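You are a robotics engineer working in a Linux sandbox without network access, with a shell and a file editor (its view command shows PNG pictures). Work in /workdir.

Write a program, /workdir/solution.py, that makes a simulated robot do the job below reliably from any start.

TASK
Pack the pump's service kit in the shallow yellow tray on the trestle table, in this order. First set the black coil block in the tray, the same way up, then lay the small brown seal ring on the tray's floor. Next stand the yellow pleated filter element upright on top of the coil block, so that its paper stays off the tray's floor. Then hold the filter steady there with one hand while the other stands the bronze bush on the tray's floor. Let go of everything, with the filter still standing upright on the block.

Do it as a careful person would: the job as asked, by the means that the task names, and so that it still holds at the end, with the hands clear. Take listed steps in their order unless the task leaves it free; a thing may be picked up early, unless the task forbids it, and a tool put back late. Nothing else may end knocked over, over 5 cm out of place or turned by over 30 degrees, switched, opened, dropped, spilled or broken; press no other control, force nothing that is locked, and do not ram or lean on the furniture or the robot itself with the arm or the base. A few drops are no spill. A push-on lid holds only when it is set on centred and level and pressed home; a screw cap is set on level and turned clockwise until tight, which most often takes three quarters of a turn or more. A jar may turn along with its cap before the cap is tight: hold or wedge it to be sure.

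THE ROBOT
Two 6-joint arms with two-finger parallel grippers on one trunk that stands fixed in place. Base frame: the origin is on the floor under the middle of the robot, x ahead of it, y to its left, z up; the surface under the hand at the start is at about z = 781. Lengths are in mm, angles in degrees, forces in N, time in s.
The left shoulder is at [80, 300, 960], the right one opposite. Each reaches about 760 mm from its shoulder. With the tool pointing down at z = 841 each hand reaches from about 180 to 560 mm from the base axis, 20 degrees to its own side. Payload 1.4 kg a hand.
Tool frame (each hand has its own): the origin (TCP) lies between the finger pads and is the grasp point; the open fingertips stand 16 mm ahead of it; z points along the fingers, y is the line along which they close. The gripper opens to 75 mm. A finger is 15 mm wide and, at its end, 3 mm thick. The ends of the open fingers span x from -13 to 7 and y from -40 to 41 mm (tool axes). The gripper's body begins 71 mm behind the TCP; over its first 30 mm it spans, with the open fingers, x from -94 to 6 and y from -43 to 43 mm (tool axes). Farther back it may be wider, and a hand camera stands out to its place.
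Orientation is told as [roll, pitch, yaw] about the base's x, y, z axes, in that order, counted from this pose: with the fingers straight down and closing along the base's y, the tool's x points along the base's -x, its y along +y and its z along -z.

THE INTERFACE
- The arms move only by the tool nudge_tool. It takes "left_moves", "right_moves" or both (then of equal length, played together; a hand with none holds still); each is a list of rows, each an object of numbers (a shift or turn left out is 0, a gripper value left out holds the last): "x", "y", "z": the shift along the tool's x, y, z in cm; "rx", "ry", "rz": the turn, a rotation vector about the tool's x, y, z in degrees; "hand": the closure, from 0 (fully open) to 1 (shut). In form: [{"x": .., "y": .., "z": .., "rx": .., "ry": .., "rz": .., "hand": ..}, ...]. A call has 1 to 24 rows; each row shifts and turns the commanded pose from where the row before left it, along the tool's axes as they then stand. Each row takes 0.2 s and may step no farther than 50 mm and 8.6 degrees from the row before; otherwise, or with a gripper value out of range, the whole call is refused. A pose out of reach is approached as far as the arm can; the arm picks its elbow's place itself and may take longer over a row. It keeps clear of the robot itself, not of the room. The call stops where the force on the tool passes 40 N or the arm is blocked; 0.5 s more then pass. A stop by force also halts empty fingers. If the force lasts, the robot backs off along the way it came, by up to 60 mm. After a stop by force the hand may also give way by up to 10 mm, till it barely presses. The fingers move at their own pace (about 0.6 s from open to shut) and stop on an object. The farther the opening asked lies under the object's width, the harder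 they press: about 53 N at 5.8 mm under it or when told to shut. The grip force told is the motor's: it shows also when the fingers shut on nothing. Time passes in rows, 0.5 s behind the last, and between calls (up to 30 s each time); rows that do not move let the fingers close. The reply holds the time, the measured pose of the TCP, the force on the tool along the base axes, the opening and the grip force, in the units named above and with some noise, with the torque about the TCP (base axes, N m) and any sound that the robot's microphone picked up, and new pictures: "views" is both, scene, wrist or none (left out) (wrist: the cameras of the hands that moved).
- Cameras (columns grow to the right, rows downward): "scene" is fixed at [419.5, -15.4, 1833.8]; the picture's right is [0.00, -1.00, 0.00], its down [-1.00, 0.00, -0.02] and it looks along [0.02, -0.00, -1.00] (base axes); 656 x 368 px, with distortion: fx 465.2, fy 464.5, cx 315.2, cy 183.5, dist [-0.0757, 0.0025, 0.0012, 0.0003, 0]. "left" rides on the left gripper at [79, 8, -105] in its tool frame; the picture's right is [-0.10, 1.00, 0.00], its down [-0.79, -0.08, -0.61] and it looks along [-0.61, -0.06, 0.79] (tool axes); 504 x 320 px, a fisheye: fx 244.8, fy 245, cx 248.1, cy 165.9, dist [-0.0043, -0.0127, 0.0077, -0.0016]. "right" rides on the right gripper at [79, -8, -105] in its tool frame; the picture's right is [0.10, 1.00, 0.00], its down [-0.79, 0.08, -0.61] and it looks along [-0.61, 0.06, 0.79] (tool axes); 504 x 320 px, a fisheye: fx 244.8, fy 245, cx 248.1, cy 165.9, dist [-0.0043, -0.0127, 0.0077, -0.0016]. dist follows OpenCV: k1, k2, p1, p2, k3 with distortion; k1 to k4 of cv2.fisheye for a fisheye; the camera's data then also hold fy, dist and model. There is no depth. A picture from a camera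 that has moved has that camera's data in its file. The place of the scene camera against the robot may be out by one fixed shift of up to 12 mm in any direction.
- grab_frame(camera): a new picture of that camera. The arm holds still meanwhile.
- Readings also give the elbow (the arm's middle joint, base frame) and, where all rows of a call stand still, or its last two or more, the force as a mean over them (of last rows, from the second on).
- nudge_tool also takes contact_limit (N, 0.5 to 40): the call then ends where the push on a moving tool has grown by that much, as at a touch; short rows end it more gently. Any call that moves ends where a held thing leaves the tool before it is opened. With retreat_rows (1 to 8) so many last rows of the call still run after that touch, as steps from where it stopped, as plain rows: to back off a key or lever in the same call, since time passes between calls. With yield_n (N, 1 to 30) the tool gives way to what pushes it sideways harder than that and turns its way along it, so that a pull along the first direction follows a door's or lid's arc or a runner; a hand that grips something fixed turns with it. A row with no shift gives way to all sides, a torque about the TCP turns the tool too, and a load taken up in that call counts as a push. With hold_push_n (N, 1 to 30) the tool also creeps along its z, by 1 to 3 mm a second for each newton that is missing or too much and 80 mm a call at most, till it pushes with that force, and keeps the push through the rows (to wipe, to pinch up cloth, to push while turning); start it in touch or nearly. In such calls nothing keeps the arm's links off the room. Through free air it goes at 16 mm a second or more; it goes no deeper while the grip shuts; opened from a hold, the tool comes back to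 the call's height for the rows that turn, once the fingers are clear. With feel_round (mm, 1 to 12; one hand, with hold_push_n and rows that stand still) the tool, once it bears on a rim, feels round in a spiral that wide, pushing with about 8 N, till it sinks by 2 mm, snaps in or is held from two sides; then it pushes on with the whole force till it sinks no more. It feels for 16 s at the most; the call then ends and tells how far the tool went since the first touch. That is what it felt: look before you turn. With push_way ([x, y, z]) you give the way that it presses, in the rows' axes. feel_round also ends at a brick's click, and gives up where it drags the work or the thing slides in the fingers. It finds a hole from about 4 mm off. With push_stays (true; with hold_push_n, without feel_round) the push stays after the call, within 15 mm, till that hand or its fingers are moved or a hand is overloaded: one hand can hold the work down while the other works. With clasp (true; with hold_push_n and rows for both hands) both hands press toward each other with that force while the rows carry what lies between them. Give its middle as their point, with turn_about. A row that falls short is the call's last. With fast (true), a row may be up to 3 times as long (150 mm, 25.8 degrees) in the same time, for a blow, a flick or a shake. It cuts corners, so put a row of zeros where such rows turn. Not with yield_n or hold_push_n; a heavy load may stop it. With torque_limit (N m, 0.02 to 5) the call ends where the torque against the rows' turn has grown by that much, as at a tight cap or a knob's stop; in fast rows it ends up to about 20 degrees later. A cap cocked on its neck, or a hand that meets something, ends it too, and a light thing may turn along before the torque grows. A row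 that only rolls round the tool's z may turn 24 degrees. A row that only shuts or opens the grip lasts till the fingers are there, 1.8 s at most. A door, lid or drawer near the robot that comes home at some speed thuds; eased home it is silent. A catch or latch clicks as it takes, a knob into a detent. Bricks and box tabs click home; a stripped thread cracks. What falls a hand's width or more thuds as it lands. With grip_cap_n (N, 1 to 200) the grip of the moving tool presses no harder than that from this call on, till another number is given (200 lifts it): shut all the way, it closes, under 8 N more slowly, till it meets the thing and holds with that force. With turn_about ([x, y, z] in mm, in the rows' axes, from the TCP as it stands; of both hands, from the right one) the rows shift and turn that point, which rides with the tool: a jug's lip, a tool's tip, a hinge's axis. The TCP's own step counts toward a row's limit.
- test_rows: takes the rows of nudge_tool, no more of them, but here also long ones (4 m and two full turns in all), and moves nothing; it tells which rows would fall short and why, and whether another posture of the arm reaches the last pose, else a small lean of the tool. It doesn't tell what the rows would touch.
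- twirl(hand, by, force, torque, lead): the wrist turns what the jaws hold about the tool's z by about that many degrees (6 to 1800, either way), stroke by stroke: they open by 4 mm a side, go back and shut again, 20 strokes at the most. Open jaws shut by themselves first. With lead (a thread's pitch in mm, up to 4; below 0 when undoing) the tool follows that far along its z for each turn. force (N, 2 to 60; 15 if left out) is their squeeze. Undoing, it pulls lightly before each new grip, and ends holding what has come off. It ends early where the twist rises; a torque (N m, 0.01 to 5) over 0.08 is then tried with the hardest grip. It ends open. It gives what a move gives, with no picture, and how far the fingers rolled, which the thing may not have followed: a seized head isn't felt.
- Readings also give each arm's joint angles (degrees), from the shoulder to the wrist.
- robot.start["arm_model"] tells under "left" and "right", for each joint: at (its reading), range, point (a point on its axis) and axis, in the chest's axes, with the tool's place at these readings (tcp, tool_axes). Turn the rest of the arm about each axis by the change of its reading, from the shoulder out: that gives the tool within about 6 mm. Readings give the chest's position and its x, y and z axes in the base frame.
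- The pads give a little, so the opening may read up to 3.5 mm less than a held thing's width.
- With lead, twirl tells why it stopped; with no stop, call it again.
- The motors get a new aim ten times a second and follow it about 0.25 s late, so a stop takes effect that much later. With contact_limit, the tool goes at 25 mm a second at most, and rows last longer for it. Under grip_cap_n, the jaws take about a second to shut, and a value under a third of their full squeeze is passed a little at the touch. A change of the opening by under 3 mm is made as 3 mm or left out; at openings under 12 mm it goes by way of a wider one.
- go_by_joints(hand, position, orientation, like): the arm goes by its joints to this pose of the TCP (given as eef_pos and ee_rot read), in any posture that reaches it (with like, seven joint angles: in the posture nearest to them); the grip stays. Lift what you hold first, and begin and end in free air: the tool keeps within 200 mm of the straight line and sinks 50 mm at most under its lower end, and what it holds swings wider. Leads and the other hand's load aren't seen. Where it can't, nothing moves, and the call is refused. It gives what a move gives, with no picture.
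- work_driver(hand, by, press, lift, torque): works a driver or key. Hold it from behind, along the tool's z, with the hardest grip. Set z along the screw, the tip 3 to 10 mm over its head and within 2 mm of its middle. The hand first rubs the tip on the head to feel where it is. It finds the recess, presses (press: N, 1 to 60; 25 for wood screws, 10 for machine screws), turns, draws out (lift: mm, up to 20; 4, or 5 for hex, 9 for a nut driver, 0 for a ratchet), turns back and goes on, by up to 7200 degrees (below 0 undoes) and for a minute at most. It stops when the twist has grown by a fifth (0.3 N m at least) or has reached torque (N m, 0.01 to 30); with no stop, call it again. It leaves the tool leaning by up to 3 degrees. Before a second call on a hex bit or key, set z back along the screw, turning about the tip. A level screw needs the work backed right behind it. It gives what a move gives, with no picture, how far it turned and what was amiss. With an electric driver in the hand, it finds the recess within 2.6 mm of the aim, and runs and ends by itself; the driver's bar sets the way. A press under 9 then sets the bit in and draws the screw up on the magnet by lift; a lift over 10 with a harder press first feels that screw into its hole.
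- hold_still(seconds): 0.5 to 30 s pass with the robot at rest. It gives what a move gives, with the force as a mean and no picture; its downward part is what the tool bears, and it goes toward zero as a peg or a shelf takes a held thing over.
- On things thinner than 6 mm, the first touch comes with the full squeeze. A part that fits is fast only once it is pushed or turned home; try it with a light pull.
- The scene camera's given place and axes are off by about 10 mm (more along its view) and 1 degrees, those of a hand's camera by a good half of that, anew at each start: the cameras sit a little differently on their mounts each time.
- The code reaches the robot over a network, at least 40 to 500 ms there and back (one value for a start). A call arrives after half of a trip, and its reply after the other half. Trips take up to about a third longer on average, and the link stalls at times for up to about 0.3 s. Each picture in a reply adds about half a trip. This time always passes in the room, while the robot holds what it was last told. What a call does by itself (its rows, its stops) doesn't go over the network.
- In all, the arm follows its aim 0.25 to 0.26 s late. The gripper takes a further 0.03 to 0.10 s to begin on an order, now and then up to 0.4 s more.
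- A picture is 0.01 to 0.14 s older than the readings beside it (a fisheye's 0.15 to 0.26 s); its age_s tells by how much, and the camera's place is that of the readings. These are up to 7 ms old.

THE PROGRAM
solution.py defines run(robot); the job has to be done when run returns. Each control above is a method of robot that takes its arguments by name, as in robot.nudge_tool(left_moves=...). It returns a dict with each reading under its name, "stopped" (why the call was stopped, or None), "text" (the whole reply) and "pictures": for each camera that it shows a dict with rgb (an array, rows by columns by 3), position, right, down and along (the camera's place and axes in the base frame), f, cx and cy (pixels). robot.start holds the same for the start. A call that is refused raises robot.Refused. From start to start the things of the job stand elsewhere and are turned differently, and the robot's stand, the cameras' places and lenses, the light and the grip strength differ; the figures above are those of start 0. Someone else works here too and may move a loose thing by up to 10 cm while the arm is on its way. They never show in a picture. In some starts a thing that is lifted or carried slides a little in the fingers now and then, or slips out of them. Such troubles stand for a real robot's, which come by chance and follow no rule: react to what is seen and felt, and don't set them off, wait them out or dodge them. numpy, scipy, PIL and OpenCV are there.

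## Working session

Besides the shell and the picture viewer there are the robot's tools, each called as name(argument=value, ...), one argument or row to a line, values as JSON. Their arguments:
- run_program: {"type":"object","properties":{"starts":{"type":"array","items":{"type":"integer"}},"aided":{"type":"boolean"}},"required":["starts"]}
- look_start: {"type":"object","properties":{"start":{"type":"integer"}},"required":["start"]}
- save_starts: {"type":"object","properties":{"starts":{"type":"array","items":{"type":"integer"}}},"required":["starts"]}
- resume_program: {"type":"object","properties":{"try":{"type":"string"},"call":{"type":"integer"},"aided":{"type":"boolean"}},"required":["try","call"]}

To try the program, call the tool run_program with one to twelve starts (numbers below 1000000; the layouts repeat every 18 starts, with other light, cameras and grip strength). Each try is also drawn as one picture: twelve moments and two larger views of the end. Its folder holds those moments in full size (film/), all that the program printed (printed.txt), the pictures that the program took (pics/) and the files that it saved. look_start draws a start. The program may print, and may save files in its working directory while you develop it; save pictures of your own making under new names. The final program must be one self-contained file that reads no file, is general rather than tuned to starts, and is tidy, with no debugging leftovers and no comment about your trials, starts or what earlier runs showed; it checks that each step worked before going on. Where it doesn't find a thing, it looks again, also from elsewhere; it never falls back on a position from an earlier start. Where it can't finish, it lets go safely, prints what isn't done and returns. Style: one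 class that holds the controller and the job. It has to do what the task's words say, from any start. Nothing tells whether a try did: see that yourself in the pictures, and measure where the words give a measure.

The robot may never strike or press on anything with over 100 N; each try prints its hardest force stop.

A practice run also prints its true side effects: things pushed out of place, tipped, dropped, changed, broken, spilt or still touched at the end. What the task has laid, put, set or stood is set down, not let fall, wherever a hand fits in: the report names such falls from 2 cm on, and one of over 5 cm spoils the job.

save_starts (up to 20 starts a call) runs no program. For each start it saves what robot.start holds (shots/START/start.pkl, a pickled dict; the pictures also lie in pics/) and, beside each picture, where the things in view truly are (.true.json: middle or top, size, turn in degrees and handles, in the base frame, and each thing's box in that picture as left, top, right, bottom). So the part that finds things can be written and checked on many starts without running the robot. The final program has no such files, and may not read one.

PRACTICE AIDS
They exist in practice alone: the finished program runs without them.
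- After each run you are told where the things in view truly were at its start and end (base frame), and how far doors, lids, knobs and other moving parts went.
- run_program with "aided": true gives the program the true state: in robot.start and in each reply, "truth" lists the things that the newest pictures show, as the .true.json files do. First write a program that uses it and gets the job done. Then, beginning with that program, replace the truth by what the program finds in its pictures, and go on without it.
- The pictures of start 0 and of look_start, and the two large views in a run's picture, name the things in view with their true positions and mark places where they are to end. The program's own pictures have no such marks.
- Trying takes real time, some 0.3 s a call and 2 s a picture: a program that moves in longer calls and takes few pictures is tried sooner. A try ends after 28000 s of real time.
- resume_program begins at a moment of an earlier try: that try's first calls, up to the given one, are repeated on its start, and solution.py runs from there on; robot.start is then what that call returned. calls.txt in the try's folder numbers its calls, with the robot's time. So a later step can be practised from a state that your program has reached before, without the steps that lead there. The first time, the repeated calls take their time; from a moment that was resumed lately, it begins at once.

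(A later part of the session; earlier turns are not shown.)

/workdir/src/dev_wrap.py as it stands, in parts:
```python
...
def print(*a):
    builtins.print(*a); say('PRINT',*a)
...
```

```bash
cd /workdir/src; sed -n 245,480p c_job.py
```

```text
            return share > 0.55
        sure = np.trace(slope[:3] @ self.covariance[np.ix_(slots, slots)] @ slope[:3].T) < 6 ** 2
        return sure and share > 0.7 and (shot.camera == 'scene' or norm(pose[:3, 3]) < 400)

    def guesses(self, view, shot, name):
        """Poses from which to search for a part, and how far to search round each."""
        eye = self.eye(shot, self.state)
        if name == TRAY:
            poses, spread = tray_guesses(view, eye), [8, 8, 4, 0.01, 0.01, 0.04]
        elif name == BLOCK:
            poses, spread = block_guesses(view, eye), [3, 3, 4, 0.01, 0.01, 0.04]
        else:
            poses = [shift(x, y, TABLE) for x, y in product(*(np.arange(*ends, 50) for ends in WORK_AREA))]
            spread = [11, 11, 2, 0.01, 0.01, 0.01]
            if name == FILTER and BLOCK in self.things:
                poses.append(self.pose(BLOCK) @ shift(z=65))
        if shot.camera != 'scene':
            poses = [pose for pose in poses if norm(pose[:3, 3] - eye[:3, 3]) < 520]
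        if name in self.things:
            poses = [pose for pose in poses + [self.pose(name)] if apart(pose, self.pose(name)) < 150]
        return [shift(z=self.support(name, pose) - pose[2, 3]) @ pose for pose in poses], np.diag(spread)

    def follow(self, view, shot, name, least=0):
        """Searches a picture for a part and, given at least this much evidence, takes it to be there."""
        eye, screens, shape = self.eye(shot, self.state), self.screens(shot, name), SHAPES[name]
        poses, spread = self.guesses(view, shot, name)
        scans = sorted((scan(view, shape, inv(eye) @ pose, spread, screens) for pose in poses), key=lambda s: -s[0])
        fits = [match(view, shape, pose, np.diag([3, 3, 4, 0.015, 0.015, 0.03]), screens) for _, pose in scans[:6]]
        others = [] if name == TRAY else self.standing(but=name)
        fits = [fit for fit in fits if fit and fit.score > FOUND and fit.share > 0.4 and fit.evidence > least
                and clearance(apply(eye @ fit.pose, shape.points), others) > -6]
        if not fits:
            return False
        fit = max(fits, key=lambda fit: fit.evidence)
        self.locate(name, eye @ fit.pose, 40)
        self.record(shot, self.things[name], fit)
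        return True

    def survey(self, hand, bearing, *wanted):
        """Looks over the table along a bearing from three sides, until the wanted parts are all seen."""
        missing = set(wanted)
        for reach, aside, heading, tilt in ((370, 0, 0, 8), (450, -12, 35, 24), (450, 12, -35, 24)):
            self.travel(hand, from_polar(hand, (reach, bearing + aside, 985, heading, tilt)))
            missing -= self.look(hand, *missing)
            if wanted and not missing:
                break
        self.park(hand)

    def missing(self):
        """Forgets the parts that were not seen where they should be, and names all that are not known."""
        self.things = {name: thing for name, thing in self.things.items() if thing.seen}
        return [name for name in SHAPES if name not in self.things]

    def take_stock(self):
        """Looks over the whole table and seeks what is missing."""
        self.look('scene', *SHAPES)
        if self.missing():
            self.look('scene', *self.missing())
        for inward, hand in product((25, 55, 0), SIDE):
            if self.missing():
                self.survey(hand, -inward * SIDE[hand], *self.missing())
        if self.missing():
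            raise RuntimeError('not found: ' + ', '.join(self.missing()))

    # ------------------------------------------------------------ moving

    def nudge(self, hand, rows, **options):
        """Plays rows and checks that they ran through and that the held parts are still there."""
        for first in range(0, len(rows), 24):
            self.reading.update(self.robot.nudge_tool(**{hand + '_moves': rows[first:first + 24]}, **options))
            stopped = self.reading['stopped'] or ''
            if stopped:
                self.aim[hand], self.borne[hand] = self.joints(hand), 0
            for side, held in self.held.items():
                if held and (held.lifted and 'left the tool' in stopped or not self.has_in_fingers(side, held.name)):
                    held.lifted, self.borne[side] = False, 0
                    self.things.pop(held.name, None)
                    stopped = f'the {held.name} has left the fingers'
            if stopped:
                raise RuntimeError(stopped)

    def has_in_fingers(self, hand, name):
        return -SHAPES[name].give < self.reading[hand + '_opening'] - SHAPES[name].width < 6

    def steer(self, hand, aims, pace):
        """Leads the motors' aim through joint angles, by at most so many mm a row."""
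        rows, last = [], links(hand, self.aim[hand])[-1]
        for before, aim in zip([self.aim[hand]] + aims, aims):
            origin, whole = last, between(last, links(hand, aim)[-1])
            bend = np.abs(aim - before)[1:3].max()
            count = int(max(norm(whole[:3]) / pace, np.degrees(norm(whole[3:])) / 7, bend / 5)) + 1
            for i in range(1, count + 1):
                pose = origin @ twist(whole * i / count)
                step, last = between(last, pose), pose
                rows.append(dict(zip(ROW_KEYS, np.r_[step[:3] / 10, np.degrees(step[3:])].tolist())))
        self.aim[hand], self.borne[hand] = aims[-1], self.load(hand)
        self.nudge(hand, rows + [{}, {}])

    def bearing_aim(self, hand, joints):
        """The aim at which the arm just bears its load at these joint angles."""
        return joints + droop(hand, joints, self.load(hand))

    def relax(self, hand):
        """Stays in place and pushes on nothing."""
        self.steer(hand, [self.bearing_aim(hand, self.joints(hand))], 8)

    def command(self, hand, tool):
        """What the joints must read for the tool to be truly at this pose."""
        joints = joints_for(hand, inv(self.base(hand, self.state)) @ tool)
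        return joints - self.joint_errors(hand, self.posture(hand, joints), self.state)

    def move(self, hand, path, pace=12):
        """Moves through true tool poses, with each joint's aim leading by its friction."""
        joints, aims = self.joints(hand), []
        lead = self.aim[hand] - joints - droop(hand, joints, self.borne[hand])
        for tool in path:
            target = self.command(hand, tool)
            way = np.sign(target - joints)
            lead = np.where(np.abs(target - joints) > 0.08, way * np.maximum(way * lead, FRICTION), lead)
            aims += [self.bearing_aim(hand, angles) + lead for angles in ([target] if aims else [joints, target])]
            joints = target
        self.steer(hand, aims, pace)

    def settle(self, hand, tool, within):
        """Moves straight to a pose and corrects until the soft arm is truly there, above all along the jaws' line."""
        for attempt in range(5):
            miss = norm(between(self.tool(hand), tool) * [1, 2, 1, 86, 86, 86])
            if miss < within + attempt / 2:
                return
            self.move(hand, [tool], pace=1.5 * within)
        if distance(self.tool(hand), tool) > within + 7:
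            raise RuntimeError(f'the {hand} arm does not get to its pose')

    def margins(self, hand, tools):
        """How many degrees each joint has to spare at these poses."""
        joints = joints_for(hand, inv(self.base(hand, self.state)) @ tools) - self.state[SLOTS[hand][:6]]
        return np.minimum(joints - JOINT_RANGE[0], JOINT_RANGE[1] - joints)

    def obstacles(self, hand, but=None):
        return self.standing(but) + self.keep_out + self.bodies(OTHER[hand])

    def within_reach(self, hand, polar):
        """The pose nearest to a polar one that the arm can take, by drawing in and tilting."""
        changes = sorted(product(range(-160, 81, 20), range(-30, 41, 10)), key=lambda c: abs(c[0]) + 2.5 * abs(c[1]))
        for reach, tilt in changes:
            changed = polar + (reach, 0, 0, 0, tilt)
            if self.margins(hand, from_polar(hand, changed)).min() > -3:
                return changed
        return polar

    def room_along(self, hand, tools):
        """How clear the hand and what it carries are of everything else, at each of these poses."""
        points, held = hand_points(hand, self.gap(hand), tools), self.held[hand]
        if held:
            points = np.concatenate([points, apply(tools @ held.grip, BODIES[held.name].points)], 1)
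        return clearance(points, self.obstacles(hand) + [(TABLE_TOP, shift(z=TABLE))])

    def route(self, hand, goal, least):
        """Legs that lead up, across and down to a pose, no farther round than it takes to pass everything well."""
        start, end = to_polar(hand, self.tool(hand)), to_polar(hand, goal)
        best, route = least, None
        low, high = sorted([start[2], end[2]])
        detours = product(np.r_[np.arange(high, 1120, 20), np.arange(high - 30, low, -30)], (0, 70, 140))
        for top, inward in sorted(detours, key=lambda detour: abs(detour[0] - high) + detour[1]):
            first, last = (self.within_reach(hand, np.r_[p[:2], top, p[3:]]) for p in (start, end))
            middle = self.within_reach(hand, (first + last) / 2 - (inward, 0, 0, 0, 0))
            legs = [polar_line(hand, *ends) for ends in ((start, first), (first, middle), (middle, last), (last, end))]
            legs[1:3] = [np.vstack([legs[1], legs[2][1:]])]
            if self.margins(hand, np.vstack(legs[1:])).min() < -8:
                continue
            up, across, down, sagging = (self.room_along(hand, leg) for leg in legs + [shift(z=-DIP) @ legs[1]])
            room = min(up.min() + max(0, 25 - up[0]), across.min(), sagging.min(),
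                       down.min() + max(0, 25 - down[-1]))
            if room > best + 2:
                best, route = room, legs
            if best > 21:
                break
        if route is None:
            raise RuntimeError(f'the {hand} arm finds no clear way')
        route[-1][-1] = goal
        return route

    def cross(self, hand, leg):
        """Follows a leg through free air, where only friction can keep the arm from its aim."""
        if len(leg) > 3 or distance(self.tool(hand), leg[-1]) > 6:
            self.move(hand, leg[1:], pace=35)
            rest = self.bearing_aim(hand, self.joints(hand))
            self.aim[hand] = np.clip(self.aim[hand], rest - FRICTION, rest + FRICTION)
            self.play[hand] = self.extend(np.zeros(6), PLAY)

    def travel(self, hand, goal, least=2):
        """Goes to a pose, and looks whether the way is still clear before it goes down among the parts."""
        up, across, down = self.route(hand, goal, least)
        self.cross(hand, up)
        self.cross(hand, across)
        if goal[2, 3] < min(down[0, 2, 3] - 20, 960):
            room = self.room_along(hand, down).min()
            self.look(hand)
            if self.room_along(hand, down).min() < min(room, 15) - 8:
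                raise RuntimeError(f'something has come in the way of the {hand} arm')
        self.cross(hand, down)

    def park(self, hand, least=2):
        goal = from_polar(hand, PARKED[hand])
        if norm(between(self.tool(hand), goal)[:3]) > 30:
            self.travel(hand, goal, least)

    def open_to(self, hand, opening):
        if abs(self.reading[hand + '_opening'] - opening) > 3:
            self.nudge(hand, [{'hand': 1 - opening / 75}, {}, {}])

    # ------------------------------------------------------------ planning

    @staticmethod
    def grips(name):
        """A part's pose in the tool, for each pinch and each tilt of the hand; the fingertips stay over its foot."""
        grips = []
        for (height, ahead), tilt in product(SHAPES[name].pinches, TILTS):
            tool = tool_pose((0, 0, height), 0, tilt) @ shift(z=-ahead)
            tip = (tool @ shift(6.5, 0, 16))[2, 3]
            grips.append(inv(shift(z=max(0, 1.5 - tip)) @ tool))
        return np.array(grips)

    @staticmethod
    def clear_opening(name):
        return min(75, SHAPES[name].width + 16)

    def holds(self, hand, name, pose, grips, obstacles, slack=0):
        """For each grip: the least cost of having the hand on a part at this pose, and the pose spun to suit."""
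        spins = (0, 180)
        if SHAPES[name].round:
            spins = np.arange(-90, 91, 15) + to_polar(hand, pose)[1] - yaw_of(pose)
        spun = np.array([pose @ turn('z', spin) for spin in spins])
        tools = spun @ inv(grips)[:, None]
        ways = np.stack([tools, tools @ shift(z=-STANDOFF / 2), tools @ shift(z=-STANDOFF),
                         shift(z=HOVER) @ tools, shift(z=55) @ tools], 2)
```

```bash
cd /workdir/src; cat a_geometry.py
```

```text
"""Packs the pump's service kit into the yellow tray.

The parts are found by fitting their outlines to the pictures. Every fit also
refines a model of where the cameras and hands truly are, so the arms are
steered by what is seen rather than by their motor readings alone.
Lengths are in mm, poses are 4x4 matrices, twists are [shift, rotation vector].
"""
from contextlib import suppress
from copy import copy
from functools import lru_cache
from itertools import product
from types import SimpleNamespace as Record

import cv2
import numpy as np
from numpy.linalg import inv, norm
from scipy.spatial import ConvexHull
from scipy.spatial.transform import Rotation

TRAY, BLOCK, RING, FILTER, BUSH = 'tray', 'coil block', 'seal ring', 'filter element', 'bush'
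TABLE = 781.0                      # height of the table top
TRAY_FLOOR = 4.0                   # height of the tray's floor over the table
TRAY_INSIDE = np.array([146.0, 96.0])
WORK_AREA = (200, 860), (-380, 440)

SIDE = {'left': 1, 'right': -1}
OTHER = {'left': 'right', 'right': 'left'}
JOINT_RANGE = np.array([[-130, -75, 30, -80, -80, -112], [130, 110, 162, 80, 80, 112]])
SAG = np.array([0.07, 0.1, 0.35])  # unread give of shoulder, elbow and wrist, degrees per N m
SOFTNESS = np.array([0.7, 0.85, 0.7, 5.7, 5.7, 5.7])      # how far a motor trails its aim, degrees per N m
FRICTION = np.array([0.15, 0.7, 0.3, 0.25, 0.25, 0.15])   # how far it trails while it turns, degrees

# Where each camera's errors lie in the state vector, and how large they may be.
# An arm has joint offsets, give, a twist of its base and a twist of its camera's mount.
SLOTS = {'scene': np.arange(6), 'left': np.arange(6, 27), 'right': np.arange(27, 48)}
SCENE_DOUBT = [10, 10, 15, 0.018, 0.018, 0.018]
ARM_DOUBT = [0.6, 0.8, 0.8, 3, 2, 2.5, 0.06, 0.1, 0.2, 10, 4, 6, 0.012, 0.015, 0.006,
             3.5, 3.5, 6, 0.006, 0.006, 0.006]
PLAY = [0.12, 0.15, 0.2, 0.3, 0.3, 0.3]                   # joint errors that change from place to place


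# ---------------------------------------------------------------- geometry

def shift(x=0.0, y=0.0, z=0.0):
    pose = np.eye(4)
    pose[:3, 3] = x, y, z
    return pose


def turn(axis, degrees):
    """A turn about the x, y or z axis."""
    i, j = {'x': (1, 2), 'y': (2, 0), 'z': (0, 1)}[axis]
    c, s = np.cos(np.radians(degrees)), np.sin(np.radians(degrees))
    pose = np.eye(4)
    pose[i, i], pose[i, j], pose[j, i], pose[j, j] = c, -s, s, c
    return pose


def frame(rotation, place):
    """A pose from a nearly orthogonal matrix and a place."""
    pose = shift(*place)
    pose[:3, :3] = Rotation.from_matrix(rotation).as_matrix()
    return pose


def twist(vector):
    """The pose that a twist leads to."""
    pose = shift(*vector[:3])
    pose[:3, :3] = cv2.Rodrigues(np.array(vector[3:], float))[0]
    return pose


def between(start, end):
    """The twist that leads from one pose to another, in the axes of the first."""
    step = inv(start) @ end
    return np.r_[step[:3, 3], Rotation.from_matrix(step[:3, :3]).as_rotvec()]


def distance(start, end):
    """How far apart two poses are, a degree counting as 1.5 mm."""
    return norm(between(start, end) * [1, 1, 1, 86, 86, 86])


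def apply(pose, points):
    """Points carried by one pose or by each of many."""
    return points @ np.swapaxes(pose[..., :3, :3], -1, -2) + pose[..., None, :3, 3]


def yaw_of(pose):
    """The heading of a pose whose y axis is about level."""
    return np.degrees(np.arctan2(-pose[0, 1], pose[1, 1]))


def apart(first, second):
    """The level distance between poses."""
    return norm(first[..., :2, 3] - second[..., :2, 3], axis=-1)


def circle(radius, z, count=40, x=0.0):
    angle = np.arange(count) * 2 * np.pi / count
    return np.stack([x + radius * np.cos(angle), radius * np.sin(angle), np.full(count, z)], 1)


def drum(radius, bottom, top, count=40, x=0.0):
    return np.vstack([circle(radius, bottom, count, x), circle(radius, top, count, x)])


def box(xs, ys, zs):
    return np.array(list(product(xs, ys, zs)), float)


def slab(half_x, half_y, bottom, top):
    return box((-half_x, half_x), (-half_y, half_y), (bottom, top))


def pieces(start, end, step):
    """Cuts a line into pieces: rows of middle and direction."""
    count = max(1, round(norm(end - start) / step))
    return [np.r_[start + (end - start) * (i + 0.5) / count, (end - start) / count] for i in range(count)]


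def solid(parts, step, marks=(), sharp=True, berth=0, **extra):
    """A body of convex parts, with points along its edges and along marks on its top."""
    hulls, edges = [], []
    for corners in parts:
        hull = ConvexHull(corners)
        hulls.append(np.unique(hull.equations.round(5), axis=0))
        for face, j in product(range(len(hull.simplices)), range(3)):
            other = hull.neighbors[face, j]
            first, second = hull.equations[[face, other], :3]
            if other > face and first @ second < 0.9999:
                ends = corners[np.delete(hull.simplices[face], j)]
                crease = sharp and first @ second < 0.9
                edges += [np.r_[piece, first, second, crease] for piece in pieces(*ends, step)]
    for mark in marks:
        for ends in zip(mark, np.roll(mark, 1, 0)):
            edges += [np.r_[piece, 0, 0, 1, 0, 0, 1, True] for piece in pieces(*ends, step)]
    edges, corners = np.array(edges), np.vstack(parts)
    middle = (corners.min(0) + corners.max(0)) / 2
    return Record(hulls=hulls, points=edges[:, :3], tangents=edges[:, 3:6], faces=(edges[:, 6:9], edges[:, 9:12]),
                  crease=edges[:, 12] > 0, corners=corners, middle=middle, berth=berth,
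                  radius=norm(corners - middle, axis=1).max(), **extra)


def hidden(body, points, eye, margin):
    """Which points the body, grown by the margin, hides from the eye (all in the body's axes)."""
    covered = np.zeros(len(points), bool)
    for planes in body.hulls:
        near = points @ planes[:, :3].T + planes[:, 3] - margin
        far = planes[:, :3] @ eye + planes[:, 3] - margin
        crossing = near / np.where(np.abs(near - far) < 1e-9, 1e-9, near - far)
        enter = np.where(near > 0, np.where(far > 0, 2, crossing), 0).max(1)
        leave = np.where(far > 0, np.where(near > 0, -1, crossing), 1).min(1)
        covered |= enter < leave
    return covered


def clearance(points, obstacles, enough=40.0):
    """For each set of points, its least distance from the obstacles (pairs of body and pose)."""
    room = np.full(points.shape[:-1], enough)
    for body, pose in obstacles:
        local = apply(inv(pose), points)
        near = (np.abs(local - body.middle) < np.ptp(body.corners, axis=0) / 2 + enough + body.berth).all(-1)
        local = local[near]
        gaps = [(local @ planes[:, :3].T + planes[:, 3]).max(1) for planes in body.hulls]
        room[near] = np.minimum(room[near], np.min(gaps, 0) - body.berth)
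    return room.min(-1)


# ---------------------------------------------------------------- the parts

# skin: points that show a part's colour; hue: its range from red (0) to yellow (1), or None for black;
# width: across the grip; give: how much less the opening may read; squeeze: the grip's force;
# pinches: how high over its foot it is gripped and how far ahead of the TCP, best first, the others
# for longer reach; relay_cost: the planner's price for setting it down on the way.
SHAPES = {
    TRAY: solid([slab(149.8, 99.8, 0, 44), np.vstack([slab(153, 103, 41.5, 45.8), slab(154.6, 104.6, 42.7, 44.6)])],
                8, sharp=False, skin=slab(150, 100, 45.9, 46), hue=(0.45, 2), round=False),
    BLOCK: solid([np.vstack([slab(57, 22, 0, 65), slab(65, 22, 8, 57), slab(57, 30, 8, 57)])], 4,
                 [circle(4, 66.5, 10, x) for x in (-40, 40)],
                 skin=box((-52, -22, 0, 22, 52), (-14, 14), (65.2,)), hue=None, round=False,
                 width=60, give=6, pinches=[(39, 0)], squeeze=200, mass=1.1, relay_cost=2),
    RING: solid([drum(25.7, 0.3, 9.7)], 4, [circle(18, 9.7, 30)],
                skin=circle(22, 10, 16), hue=(-1, 0.42), round=True,
                width=51, give=25, pinches=[(7, 11)], squeeze=10, mass=0.01, relay_cost=1),
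    FILTER: solid([drum(31, 0.5, 2.5), drum(30, 1, 119), drum(31, 118, 120)], 5, [circle(11.8, 120, 20)],
                  skin=np.vstack([drum(30.3, 40, 85, 12), circle(5, 120.2, 4)]), hue=(0.48, 2), round=True,
                  width=60, give=9, pinches=[(80, 0), (100, 5)], squeeze=20, mass=0.13, relay_cost=3),
    BUSH: solid([drum(22, 0.5, 3.5), drum(17.9, 1, 34)], 3, [circle(11.6, 34, 30)],
                skin=np.vstack([circle(18.3, 20, 12), circle(15, 34.2, 12)]), hue=(0.48, 2), round=True,
                width=36, give=5, pinches=[(20, 6), (27, 10), (31, 13)], squeeze=35, mass=0.18, relay_cost=2),
}
# What must not be touched: the tray is hollow here.
BODIES = {**SHAPES, TRAY: solid([box((146 * s, 154 * s), (-104, 104), (0, 45.3)) for s in (-1, 1)]
                                + [box((-154, 154), (96 * s, 104 * s), (0, 45.3)) for s in (-1, 1)], 50),
          RING: solid([drum(25.7, -5, 9.7)], 8)}
TABLE_TOP = solid([slab(1500, 1500, -200, 0)], 5000)


def aligned(name, pose, like):
    """The same placing of a symmetric part, spun about its axis to be most like another pose."""
    r = pose[:3, :3].T @ like[:3, :3]
    spin = np.degrees(np.arctan2(r[1, 0] - r[0, 1], r[0, 0] + r[1, 1]))
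    return pose @ turn('z', spin if SHAPES[name].round else 180 * round(spin / 180))


# ---------------------------------------------------------------- the robot

UPPER_ARM = solid([slab(45, 50, -40, 300)], 50, berth=12)
FOREARM = solid([box((-95, 30), (-50, 50), (-40, 70)), box((-95, -25), (-36, 36), (70, 280))], 50, berth=12)
WRIST = solid([box((-98, 32), (-32, 32), (-34, 34)), box((-62, 35), (-36, 36), (-110, -20))], 30, berth=12)


def shoulder(hand):
    return shift(60, 300 * SIDE[hand], 960)


def mount(hand):
    """The nominal pose of a hand's camera in its tool frame."""
    s = SIDE[hand]
    axes = [[-0.098 * s, 0.995, 0], [-0.787, -0.078 * s, -0.612], [-0.609, -0.0595 * s, 0.791]]
    return frame(np.transpose(axes), (79.2, 7.9 * s, -104.9))


@lru_cache(maxsize=None)
def gripper(hand, opening, whole=True):
    """A hand in its tool frame: whole, or only what its own camera sees."""
    parts = []
    for s in (-1, 1):
        tip, knee, root, heel = (box((far, near), (s * opening / 2, s * (opening / 2 + thick)), (z,))
                                 for z, far, near, thick in
                                 ((16, -6, 6.5, 2.6), (-14, -26, 8, 6.3), (-52, -62, 8, 22), (-72, -72, 8, 22)))
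        parts += [np.vstack([tip, knee]), np.vstack([knee, root, heel])]
    rack = SIDE[hand] * (opening / 2 + np.array([-35, 22]))
    parts += [box((-5, 9), rack, (-74, -66)), box((-94, 7), (-50, 50), (-101, -68))]
    if whole:
        camera = np.array([83, 8 * SIDE[hand], -110])
        parts += [drum(42, -170, -101, 8, -44), box((-100, -80), -rack, (-78, -62)),
                  box((0, 80), camera[1] + np.array([-8, 8]), (-125, -105)), slab(14, 16, -14, 14) + camera]
    return solid(parts, 16, berth=12)


def finger_edges(opening):
    """The finger edges that stand out in a hand's own picture."""
    lines = [[(6.25, 2.6, 14.4), (8.1, 6.3, -14.6), (8.1, 21.9, -52)],
             [(6.25, 2.6, 14.4), (6.25, 0, 14.4), (-5.8, 0, 14.4), (-25.7, 0, -13), (-40.8, 1.1, -29)]]
    edges = []
    for s, line in product((-1, 1), lines):
        corners = (np.array(line) + (0, opening / 2, 0)) * (1, s, 1)
        for ends in zip(corners, corners[1:]):
            edges += pieces(*ends, 3)
    edges = np.array(edges)
    faces = np.tile([1.0, 0, -1], (len(edges), 1))
    return Record(hulls=[], points=edges[:, :3], tangents=edges[:, 3:], faces=(faces, faces),
                  crease=np.ones(len(edges), bool), middle=np.zeros(3), radius=50, skin=np.zeros((0, 3)))


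def links(hand, joints):
    """The poses of upper arm, forearm, wrist and tool at these joint angles."""
    upper = shoulder(hand) @ turn('z', joints[0]) @ shift(20) @ turn('y', joints[1])
    fore = upper @ shift(z=264) @ turn('y', joints[2])
    wrist = fore @ shift(-60, 0, 245) @ turn('y', joints[3])
    return upper, fore, wrist, wrist @ shift(z=74) @ turn('x', joints[4]) @ turn('z', joints[5]) @ shift(44, 0, 166.2)


def joints_for(hand, tools):
    """The joint angles for one tool pose or many; out of reach the elbow is stretched past its range."""
    x, y, z = np.moveaxis((inv(shoulder(hand)) @ tools @ shift(-44, 0, -166.2))[..., :3, 3], -1, 0)
    swing = np.arctan2(y, x)
    c, s = np.cos(swing)[..., None], np.sin(swing)[..., None]
    ahead, aside = c * tools[..., 0, :] + s * tools[..., 1, :], c * tools[..., 1, :] - s * tools[..., 0, :]
    pitch = np.arctan2(ahead[..., 2], tools[..., 2, 2]) % (2 * np.pi)
    out, up = np.hypot(x, y) - 20 - 74 * np.sin(pitch), z - 74 * np.cos(pitch)
    fore = np.hypot(245, 60)
    bend = np.arccos(np.clip((out ** 2 + up ** 2 - 264 ** 2 - fore ** 2) / (2 * 264 * fore), -1, 1))
    lean = np.arctan2(out, up) - np.arctan2(fore * np.sin(bend), 264 + fore * np.cos(bend))
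    elbow = bend + np.arctan2(60, 245)
    return np.degrees(np.stack([swing, lean, elbow, pitch - lean - elbow, np.arcsin(np.clip(-aside[..., 2], -1, 1)),
                                np.arctan2(aside[..., 0], aside[..., 1])], -1))


def wrist_poses(hand, tools):
    """Where the wrist's housing is at these tool poses."""
    joints = joints_for(hand, tools).reshape(-1, 6)
    poses = (tools @ shift(-44, 0, -166.2)).reshape(-1, 4, 4)
    poses[:, :3, :3] = Rotation.from_euler('ZY', np.c_[joints[:, 0], joints[:, 1:4].sum(1)], degrees=True).as_matrix()
    return poses.reshape(tools.shape)


def hand_points(hand, opening, tools):
    """Points along the edges of hand and wrist at these tool poses."""
    wrist = apply(wrist_poses(hand, tools), WRIST.points)
    return np.concatenate([apply(tools, gripper(hand, opening).points), wrist], -2)


def arm_bodies(hand, opening, tool):
    """The bodies and poses of an arm whose tool is at this pose."""
    return list(zip((UPPER_ARM, FOREARM, WRIST, gripper(hand, opening)), links(hand, joints_for(hand, tool))))


def weight_torques(hand, joints, load):
    """What the weight of the arm and of a load (kg) asks of shoulder, elbow and wrist, in N m."""
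    upper, fore, wrist, tool = links(hand, joints)
    points = np.array([upper[:3, 3], fore[:3, 3], wrist[:3, 3], (tool @ shift(-44, 0, -130))[:3, 3], tool[:3, 3]])
    out = points @ turn('z', joints[0])[:3, 0]
    centres, masses = np.array([out[:2].mean(), out[1:3].mean(), out[3], out[4]]), np.array([1, 1, 1.2, load])
    return np.array([masses[i:] @ (centres[i:] - out[i]) for i in range(3)]) * 9.81e-3


def droop(hand, joints, load):
    """How far each joint must be aimed past its angle to bear a load (kg) at the TCP."""
    heights = np.array([links(hand, joints + step)[-1][2, 3] for step in np.vstack([np.zeros(6), np.eye(6)])])
    return SOFTNESS * load * 9.81e-3 * np.degrees(heights[1:] - heights[0])


def tool_pose(place, heading, tilt):
    """Fingers down, then tilted forward along the heading, closing along a level line."""
    return shift(*place) @ turn('z', heading) @ turn('y', 180 - tilt)


def to_polar(hand, tool):
    """A tool pose as reach, bearing, height, heading off the bearing and tilt, seen from the shoulder."""
    x, y = tool[:2, 3] - shoulder(hand)[:2, 3]
    bearing, heading = np.degrees(np.arctan2(y, x)), yaw_of(tool)
    tilt = np.degrees(np.arctan2(tool[:3, 2] @ turn('z', heading)[:3, 0], -tool[2, 2]))
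    return np.array([np.hypot(x, y), bearing, tool[2, 3], (heading - bearing + 180) % 360 - 180, tilt])


def from_polar(hand, polar):
    reach, bearing, height, heading, tilt = polar
    x, y = (shoulder(hand) @ turn('z', bearing) @ shift(reach))[:2, 3]
    return tool_pose((x, y, height), bearing + heading, tilt)


def polar_line(hand, start, end):
    """Tool poses in small steps between two polar ones."""
    whole = between(from_polar(hand, start), from_polar(hand, end))
    count = int(max(norm(whole[:3]) / 22, np.degrees(norm(whole[3:])) / 5, abs(end[3] - start[3]) / 5)) + 2
    return np.array([from_polar(hand, polar) for polar in np.linspace(start, end, count)])
```

```bash
cd /workdir/src; cat b_vision.py; cat dev_wrap.py; cat brief.sh tp.sh ed.py; diff <(sed -n 1,2000p ../dev/final_v3.py) <(python - <<'P'
files=['a_geometry.py','b_vision.py','c_job.py']
print('\n\n\n'.join(open(f).read().strip('\n') for f in files))
P
)
```

```text
# ---------------------------------------------------------------- pictures

def project(view, points):
    """Camera coordinates to pixels."""
    x, y, z = np.moveaxis(points, -1, 0)
    k = view.dist
    if view.model == 'fisheye':
        off_axis = np.hypot(x, y) + 1e-6
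        angle = np.arctan2(off_axis, z)
        square = angle * angle
        scale = angle * (1 + square * (k[0] + square * (k[1] + square * (k[2] + square * k[3])))) / off_axis
        u, v = x * scale, y * scale
    else:
        x, y = x / z, y / z
        square = x * x + y * y
        scale = 1 + square * (k[0] + square * (k[1] + square * k[4]))
        u = x * scale + 2 * k[2] * x * y + k[3] * (square + 2 * x * x)
        v = y * scale + 2 * k[3] * x * y + k[2] * (square + 2 * y * y)
    return np.stack([view.f * u + view.cx, view.fy * v + view.cy], -1)


def sample(image, pixels):
    """The image's channels at a table of pixels."""
    table = np.ascontiguousarray(pixels, np.float32).reshape(-1, pixels.shape[-2], 2)
    values = [cv2.remap(image, table[i:i + 30000], None, cv2.INTER_LINEAR) for i in range(0, len(table), 30000)]
    return np.concatenate(values).reshape(pixels.shape[:-1] + (-1,))


def warmth(colours):
    """How far colours lean from blue to red, whatever their brightness."""
    return (colours[..., 0] - colours[..., 2]) / (colours[..., 0] + colours[..., 2] + 20)


def colour_match(shape, colours):
    """A factor for a fit's score: 1 if these are the shape's colours, less if not."""
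    warm = np.clip((warmth(colours) - 0.03) / 0.1, 0, 1).mean()
    if shape.hue is None:
        return min(1, 1.4 - warm)
    red, green, blue = colours.mean(0)
    hue = (green - blue) / max(red - blue, 1)
    return min(1, 0.4 + warm) * max(0.55, 1 - 3 * abs(hue - np.clip(hue, *shape.hue)))


def read_picture(camera, picture):
    """A picture with its colour cast removed, its gradients and its edge directions (as doubled angles)."""
    view = Record(camera=camera, **picture)
    view.dist = [float(k) for k in view.dist]
    colours = cv2.GaussianBlur(view.rgb.astype(np.float32), (0, 0), 0.6)
    greys = colours[(np.abs(warmth(colours)) < 0.2) & (colours[..., 1] > 25)]
    view.colours = colours / np.median(greys / greys.mean(1, keepdims=True), 0) if len(greys) else colours
    view.light = cv2.GaussianBlur(np.sqrt(view.rgb.astype(np.float32) * 128 + 200), (0, 0), 0.8)
    view.gx, view.gy = (cv2.Sobel(view.light, cv2.CV_32F, i, 1 - i) / 8 for i in (1, 0))
    xx, yy, xy = (view.gx ** 2).sum(2), (view.gy ** 2).sum(2), (view.gx * view.gy).sum(2)
    grain = max(4.0, 2 * float(np.median(xx + yy)))
    view.field = cv2.GaussianBlur(np.dstack([xx - yy, 2 * xy]) / (xx + yy + grain)[..., None], (0, 0), 0.6)
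    return view


def in_sight(view, pose, points, screens):
    """Which points of a body at this pose in the camera lie in the picture and behind no screen."""
    points = apply(pose, points)
    pixels = project(view, points)
    seen = (points[:, 2] > 10) & (pixels > 3).all(1) & (pixels < np.array(view.rgb.shape[1::-1]) - 4).all(1)
    if view.model == 'fisheye':
        seen &= norm(pixels - (view.cx, view.cy), axis=1) < 245
    for body, place in screens:
        back = inv(place)
        seen[seen] = ~hidden(body, apply(back, points[seen]), back[:3, 3], 1.5)
    return seen


def outline(view, shape, pose, screens):
    """The edge points of a shape that should show in the picture, or None if they are too few."""
    eye = inv(pose)[:3, 3]
    first, second = (((eye - shape.points) * face).sum(1) > 0 for face in shape.faces)
    chosen = np.flatnonzero((first != second) | (first & second & shape.crease))
    chosen = chosen[~hidden(shape, shape.points[chosen], eye, -0.15)]
    seen = in_sight(view, pose, shape.points[chosen], screens)
    if seen.sum() < 12:
        return None
    points = shape.points[chosen[seen]]
    pixels = project(view, apply(pose, points))
    along = project(view, apply(pose, points + shape.tangents[chosen[seen]])) - pixels
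    length = norm(along, axis=1) + 1e-9
    normals = along[:, ::-1] * (-1, 1) / length[:, None]
    slope = np.stack([((project(view, apply(pose, points + 0.01 * axis)) - pixels) * normals).sum(1) / 0.01
                      for axis in np.eye(3)], 1)
    return Record(points=points, pixels=pixels, normals=normals, weights=np.minimum(length / 3, 1),
                  share=seen.mean(), slope=np.hstack([slope, np.cross(points, slope)]))


def agreement(view, edge, pixels):
    """How well the picture's edges run along an outline drawn at these pixels: 0 by chance, 1 at best."""
    x, y = edge.normals.T
    doubled = np.stack([x * x - y * y, 2 * x * y], 1) * edge.weights[:, None]
    return np.tensordot(sample(view.field, pixels), doubled.astype(np.float32), 2) / (edge.weights.sum() + 5)


def scan(view, shape, pose, spread, screens):
    """Tries a grid of poses within the spread (a root of a twist's covariance): best score and pose."""
    edge = outline(view, shape, pose, screens)
    if edge is None:
        return 0, pose
    weights = np.sqrt(edge.weights / edge.weights.sum())[:, None]
    _, sizes, axes = np.linalg.svd(edge.slope @ spread * weights, full_matrices=False)
    counts = (2.4 * sizes[:3]).astype(int)
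    if np.prod(2 * counts + 1) > 80000:
        return 0, pose
    grid = np.stack(np.meshgrid(*(np.arange(-n, n + 1) * 1.3 / (size + 1e-9) for n, size in zip(counts, sizes))), -1)
    grid = grid[norm(grid, axis=-1) < 3.3]
    twists = axes[:3] @ spread.T
    motions = np.stack([(t[:3] + np.cross(t[3:], edge.points)) @ pose[:3, :3].T for t in twists])
    points = np.tensordot(grid.astype(np.float32), motions.astype(np.float32), 1)
    points += apply(pose, edge.points)
    scores = agreement(view, edge, project(view, points)) - 0.004 * (grid ** 2).sum(1)
    return scores.max(), pose @ twist(grid[scores.argmax()] @ twists)


def nearest_edges(view, edge, reach):
    """For each outline point: how far off, across the outline, the picture's edge lies, and how sure that is."""
    offsets = np.arange(-reach - 1, reach + 1.01, 0.5)
    normals = edge.normals[:, None]
    pixels = edge.pixels[:, None] + offsets[:, None] * normals
    strength = norm(sample(view.gx, pixels) * normals[..., :1] + sample(view.gy, pixels) * normals[..., 1:], axis=-1)
    before, peak, after = strength[:, :-2], strength[:, 1:-1], strength[:, 2:]
    merit = np.where((peak >= before) & (peak > after), np.sqrt(peak) * np.exp(-0.85 * (offsets[1:-1] / reach) ** 2), 0)
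    best = np.arange(len(merit)), merit.argmax(1)
    before, peak, after = before[best], peak[best], after[best]
    fraction = np.clip(0.25 * (before - after) / np.minimum(before - 2 * peak + after, -1e-6), -0.5, 0.5)
    return offsets[1:-1][best[1]] + fraction, (merit[best] > 0) * np.clip((peak - 1.5) / 4, 0, 1)


def match(view, shape, guess, spread, screens):
    """Fits a shape to the picture near a guessed pose. Returns None where it is out of sight."""
    score, pose = scan(view, shape, guess, spread, screens)
    if score <= 0:
        return None
    prior = inv(spread @ spread.T)
    for reach in (4, 3, 2, 2):
        edge = outline(view, shape, pose, screens)
        if edge is None:
            return None
        gaps, trust = nearest_edges(view, edge, reach)
        step, back = np.zeros(6), -between(guess, pose)
        for _ in range(4):
            weights = trust * edge.weights / (1 + ((gaps - edge.slope @ step) * 4 / reach) ** 2) ** 2
            information = edge.slope.T @ (edge.slope * weights[:, None])
            pull = edge.slope.T @ (weights * gaps)
            step = np.linalg.solve(information + prior, pull + prior @ back)
        pose = pose @ twist(step)
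    score = float(agreement(view, edge, project(view, apply(pose, edge.points))))
    skin = shape.skin[~hidden(shape, shape.skin, inv(pose)[:3, 3], 0)]
    skin = skin[in_sight(view, pose, skin, screens)]
    if len(skin):
        score *= colour_match(shape, sample(view.colours, project(view, apply(pose, skin))))
    # A blurred or slightly wrong outline errs as a whole, most of all in its distance.
    eye = inv(pose)[:3, 3]
    blur = 0.3 * norm(eye) / view.f + 0.003 * shape.radius
    doubt = np.diag([0.4 ** 2 + blur ** 2] * 3 + [0.003 ** 2 + (blur / shape.radius) ** 2] * 3)
    doubt[:3, :3] += np.outer(eye, eye) * (blur / shape.radius) ** 2
    covariance = inv(information + np.diag([1e-4] * 3 + [0.1] * 3))
    return Record(pose=pose, score=score, share=edge.share, evidence=score * (1 + edge.share) / 2,
                  offset=covariance @ (pull - information @ step), covariance=2 * covariance + doubt)


def plan_view(view, eye, image, height):
    """An image seen from above on a level plane, over the work area, 2 mm to the pixel."""
    xs, ys = (np.arange(low - 150, high + 150, 2.0) for low, high in WORK_AREA)
    grid = np.stack(np.meshgrid(xs, ys, [height]), -1)[:, :, 0]
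    points = apply(inv(eye), grid)
    return sample(image, project(view, points))[..., 0] * (points[..., 2] > 20), grid


def tray_guesses(view, eye):
    """Poses for the tray, from large yellow patches."""
    warm, grid = plan_view(view, eye, warmth(view.colours), TABLE + 40)
    patches = cv2.morphologyEx((warm > 0.25).astype(np.uint8), cv2.MORPH_OPEN, np.ones((3, 3), np.uint8))
    guesses = []
    for contour in cv2.findContours(patches, cv2.RETR_EXTERNAL, cv2.CHAIN_APPROX_SIMPLE)[0]:
        (column, row), (long, short), angle = cv2.minAreaRect(contour)
        if long < short:
            long, short, angle = short, long, angle + 90
        if 110 < long < 230 and 70 < short < 170:
            x, y = grid[0, 0, :2] + (2 * column, 2 * row)
            guesses.append(shift(x, y, TABLE) @ turn('z', angle))
    return guesses


def block_guesses(view, eye):
    """Poses for the coil block, from pairs of bright spots as far apart as its studs."""
    light, grid = plan_view(view, eye, view.light.min(2), TABLE + 68)
    spots = cv2.GaussianBlur(light - cv2.morphologyEx(light, cv2.MORPH_OPEN, np.ones((9, 9), np.uint8)), (0, 0), 1.2)
    around = cv2.dilate(spots, 1 - cv2.circle(np.zeros((15, 15), np.uint8), (7, 7), 5, 1, -1))
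    peaks = (spots == cv2.dilate(spots, np.ones((7, 7), np.uint8))) & (spots > 1.5 * around + 4)
    studs = grid[peaks][np.argsort((around - spots)[peaks])[:60], :2]
    return [shift(*(a + b) / 2, TABLE) @ turn('z', np.degrees(np.arctan2(*(a - b)[::-1])))
            for i, a in enumerate(studs) for b in studs[:i] if abs(norm(a - b) - 80) < 7]




# ================= DEV WRAPPER =================
import pickle, time, traceback, builtins
NAMES={'kit tray':TRAY,'coil block':BLOCK,'small shaft seal':RING,'filter element':FILTER,'large bronze bush':BUSH}
OUT=[None]; SAVE=[True]
def say(*a):
    builtins.print(*a,file=OUT[0],flush=True)
def print(*a):
    builtins.print(*a); say('PRINT',*a)
np.set_printoptions(precision=1,suppress=True,linewidth=200)
def pack(r):
    r=dict(r)
    if r.get('pictures'): r['pictures']={c:{**p,'rgb':cv2.imencode('.png',p['rgb'])[1]} for c,p in r['pictures'].items()}
    return r
class Tap:
    def __init__(s,robot):
        s.robot=robot; s.start=robot.start; s.Refused=robot.Refused; s.log=[('start',{},pack(robot.start))]; s.truth={}; s.n=0; s.note(robot.start)
    def note(s,r):
        s.last=r
        for t in r.get('truth') or []:
            if t['name'] in NAMES:
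                n=NAMES[t['name']]
                if n in s.truth and norm(np.array(t['centre'])-s.truth[n]['centre'])>6: say('      TRUTH moved',n,s.truth[n]['centre'],'->',t['centre'],'tilt',t.get('tilt'))
                s.truth[n]=t
    def __getattr__(s,name):
        def call(**kw):
            s.n+=1
            if s.n>560: raise ValueError('dev cap on calls')
            try: r=getattr(s.robot,name)(**kw)
            except s.Refused as e:
                s.log.append((name,kw,str(e))); say('   REFUSED',name,e); raise
            s.log.append((name,kw,pack(r))); s.note(r)
            if name=='nudge_tool':
                h='left' if 'left_moves' in kw else 'right'; rows=kw[h+'_moves']
                say('    #%d t%.0f %s %d rows'%(s.n,r['time'],h[0],len(rows)),np.array(r[h+'_eef_pos']),'F',np.array(r.get(h+'_mean force',r[h+'_force'])),'op',r[h+'_opening'],r[h+'_finger_force'],{k:v for k,v in kw.items() if 'moves' not in k} or '','STOP '+str(r['stopped']) if r['stopped'] else '',
                    *[l for l in r['text'].split('\n') if not l.startswith(('left_','right_','time','chest','stopped')) and 'joints allow' not in l])
            return r
        return call
class Dev(KitPacker):
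    def err(s,n,T):
        t=s.robot.truth.get(n)
        if not t: return ''
        c=apply(T,SHAPES[n].middle[None])[0]
        return 'err%s'%(c-t['centre'])+('' if SHAPES[n].round else ' yaw%.1f'%((yaw_of(T)-t['yaw']+90)%180-90))+(' TILT %s'%t['tilt'] if t.get('tilt') else '')
    def record(s,shot,thing,fit):
        n=[k for k,v in s.things.items() if v is thing]; s.scores.append('%s %.2f'%(n[0][:4] if n else 'fing',fit.score)); super().record(shot,thing,fit)
    def look_at_hand(s,view,shot):
        held=s.held[shot.camera]; g=held.grip.copy() if held else None
        super().look_at_hand(view,shot)
        if held and held.lifted:
            d=between(g,held.grip); say('      in hand: change',d[:3],np.degrees(d[3:]),s.err(held.name,s.tool(shot.camera)@held.grip),'tilt %.1f'%np.degrees(np.arccos((s.tool(shot.camera)@held.grip)[2,2])))
    def screens(s,shot,name):
        s.shot=shot; return super().screens(shot,name)
    def look(s,camera,*wanted):
        s.scores=[]; t0=time.process_time(); old={n:t for n,t in s.things.items()}
        seen=super().look(camera,*wanted)
        say('    #%d look %s want %s: %s  (%.1fs)'%(s.robot.n,camera,[w[:4] for w in wanted],', '.join(s.scores),time.process_time()-t0))
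        for n in s.things:
            if n in seen and (n in wanted or old.get(n) is not s.things[n]): say('       ',n,s.pose(n)[:3,3],'NEW' if old.get(n) is not s.things[n] else '',s.err(n,s.pose(n)))
        if SAVE[0]:
            view=Record(camera=camera,**s.robot.last['pictures'][camera])
            cv2.imwrite('v%03d_%s.jpg'%(s.robot.n,camera),overlay(s,view,s.shot)[...,::-1])
        return seen
    def grasp(s,hand,name,*a,**k):
        say('GRASP',hand,name); super().grasp(hand,name,*a,**k); say('  gripped at',to_polar(hand,s.tool(hand)),'TCP in part',inv(s.held[hand].grip)[:3,3])
    def set_down(s,hand,*a,**k):
        say('SET DOWN',hand); super().set_down(hand,*a,**k); T=s.tool(hand)@s.held[hand].grip; say('  down at',to_polar(hand,s.tool(hand)),'part',T[:3,3],'in tray',(inv(s.pose(TRAY))@T)[:3,3])
    def move(s,hand,path,*a,**k):
        super().move(hand,path,*a,**k); T=s.tool(hand); say('         miss',T[:3,3]-path[-1][:3,3],np.degrees(between(path[-1],T)[3:]))
    def let_go(s,hand):
        say('LET GO',hand); super().let_go(hand)
    def plan(s,name,*a):
        t0=time.process_time(); leg=super().plan(name,*a); say('PLAN',name,a,leg.hand,'relay' if leg.relay is not None else '','(%.1fs)'%(time.process_time()-t0)); return leg
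def run(robot):
    OUT[0]=open('out.txt','w'); tap=Tap(robot)
    try: Dev(tap).run()
    except Exception:
        say(traceback.format_exc()); builtins.print(traceback.format_exc())
    finally: pickle.dump(tap.log,open('log.pkl','wb'))
grep -E "^(PLAN|PRINT|GRASP|Traceback|  gripped|  down)|STOP|REFUSED|in hand|out of reach" $1/out.txt | cut -c1-190
export OMP_NUM_THREADS=1
a=(); b=(); i=0; for n in "$@"; do if ((i%2)); then b+=($n); else a+=($n); fi; ((i++)); done
python t_plan.py ${a[@]} > /tmp/a.txt 2>&1 & python t_plan.py ${b[@]} > /tmp/b.txt 2>&1; wait; cat /tmp/a.txt /tmp/b.txt
def sub(path, *pairs):
    s=open(path).read()
    for a,b in zip(pairs[::2],pairs[1::2]):
        assert s.count(a)==1,(s.count(a),a)
        s=s.replace(a,b)
    open(path,'w').write(s)
def method(path,name,text):
    import re
    s=open(path).read()
    m=re.search(r'^( *)(@\w+.*\n *)?def '+name+r'\(',s,re.M); assert m,name
    ind=m.group(1)
    body=s.index('def '+name+'(',m.start())
    e=re.search(r'\n\n+(?= {0,%d}\S)'%len(ind),s[body:]); end=body+e.start()
    new=text.strip('\n')
    s=s[:m.start()]+new+s[end:] if new else s[:m.start()]+s[body+e.end():]
    open(path,'w').write(s)
914c914
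<             self.move(hand, [tool])
---
>             self.move(hand, [tool], pace=1.5 * within)
1154c1154
<         for back, within in ((STANDOFF, 8), (STANDOFF / 2, 6), (0, 3.5)):
---
>         for back, within in ((STANDOFF, 8), (STANDOFF / 2, 6), (10, 3.5)):
1162a1163,1164
>         self.settle(hand, pose @ inv(grip), 3.5)
>         self.relax(hand)
```

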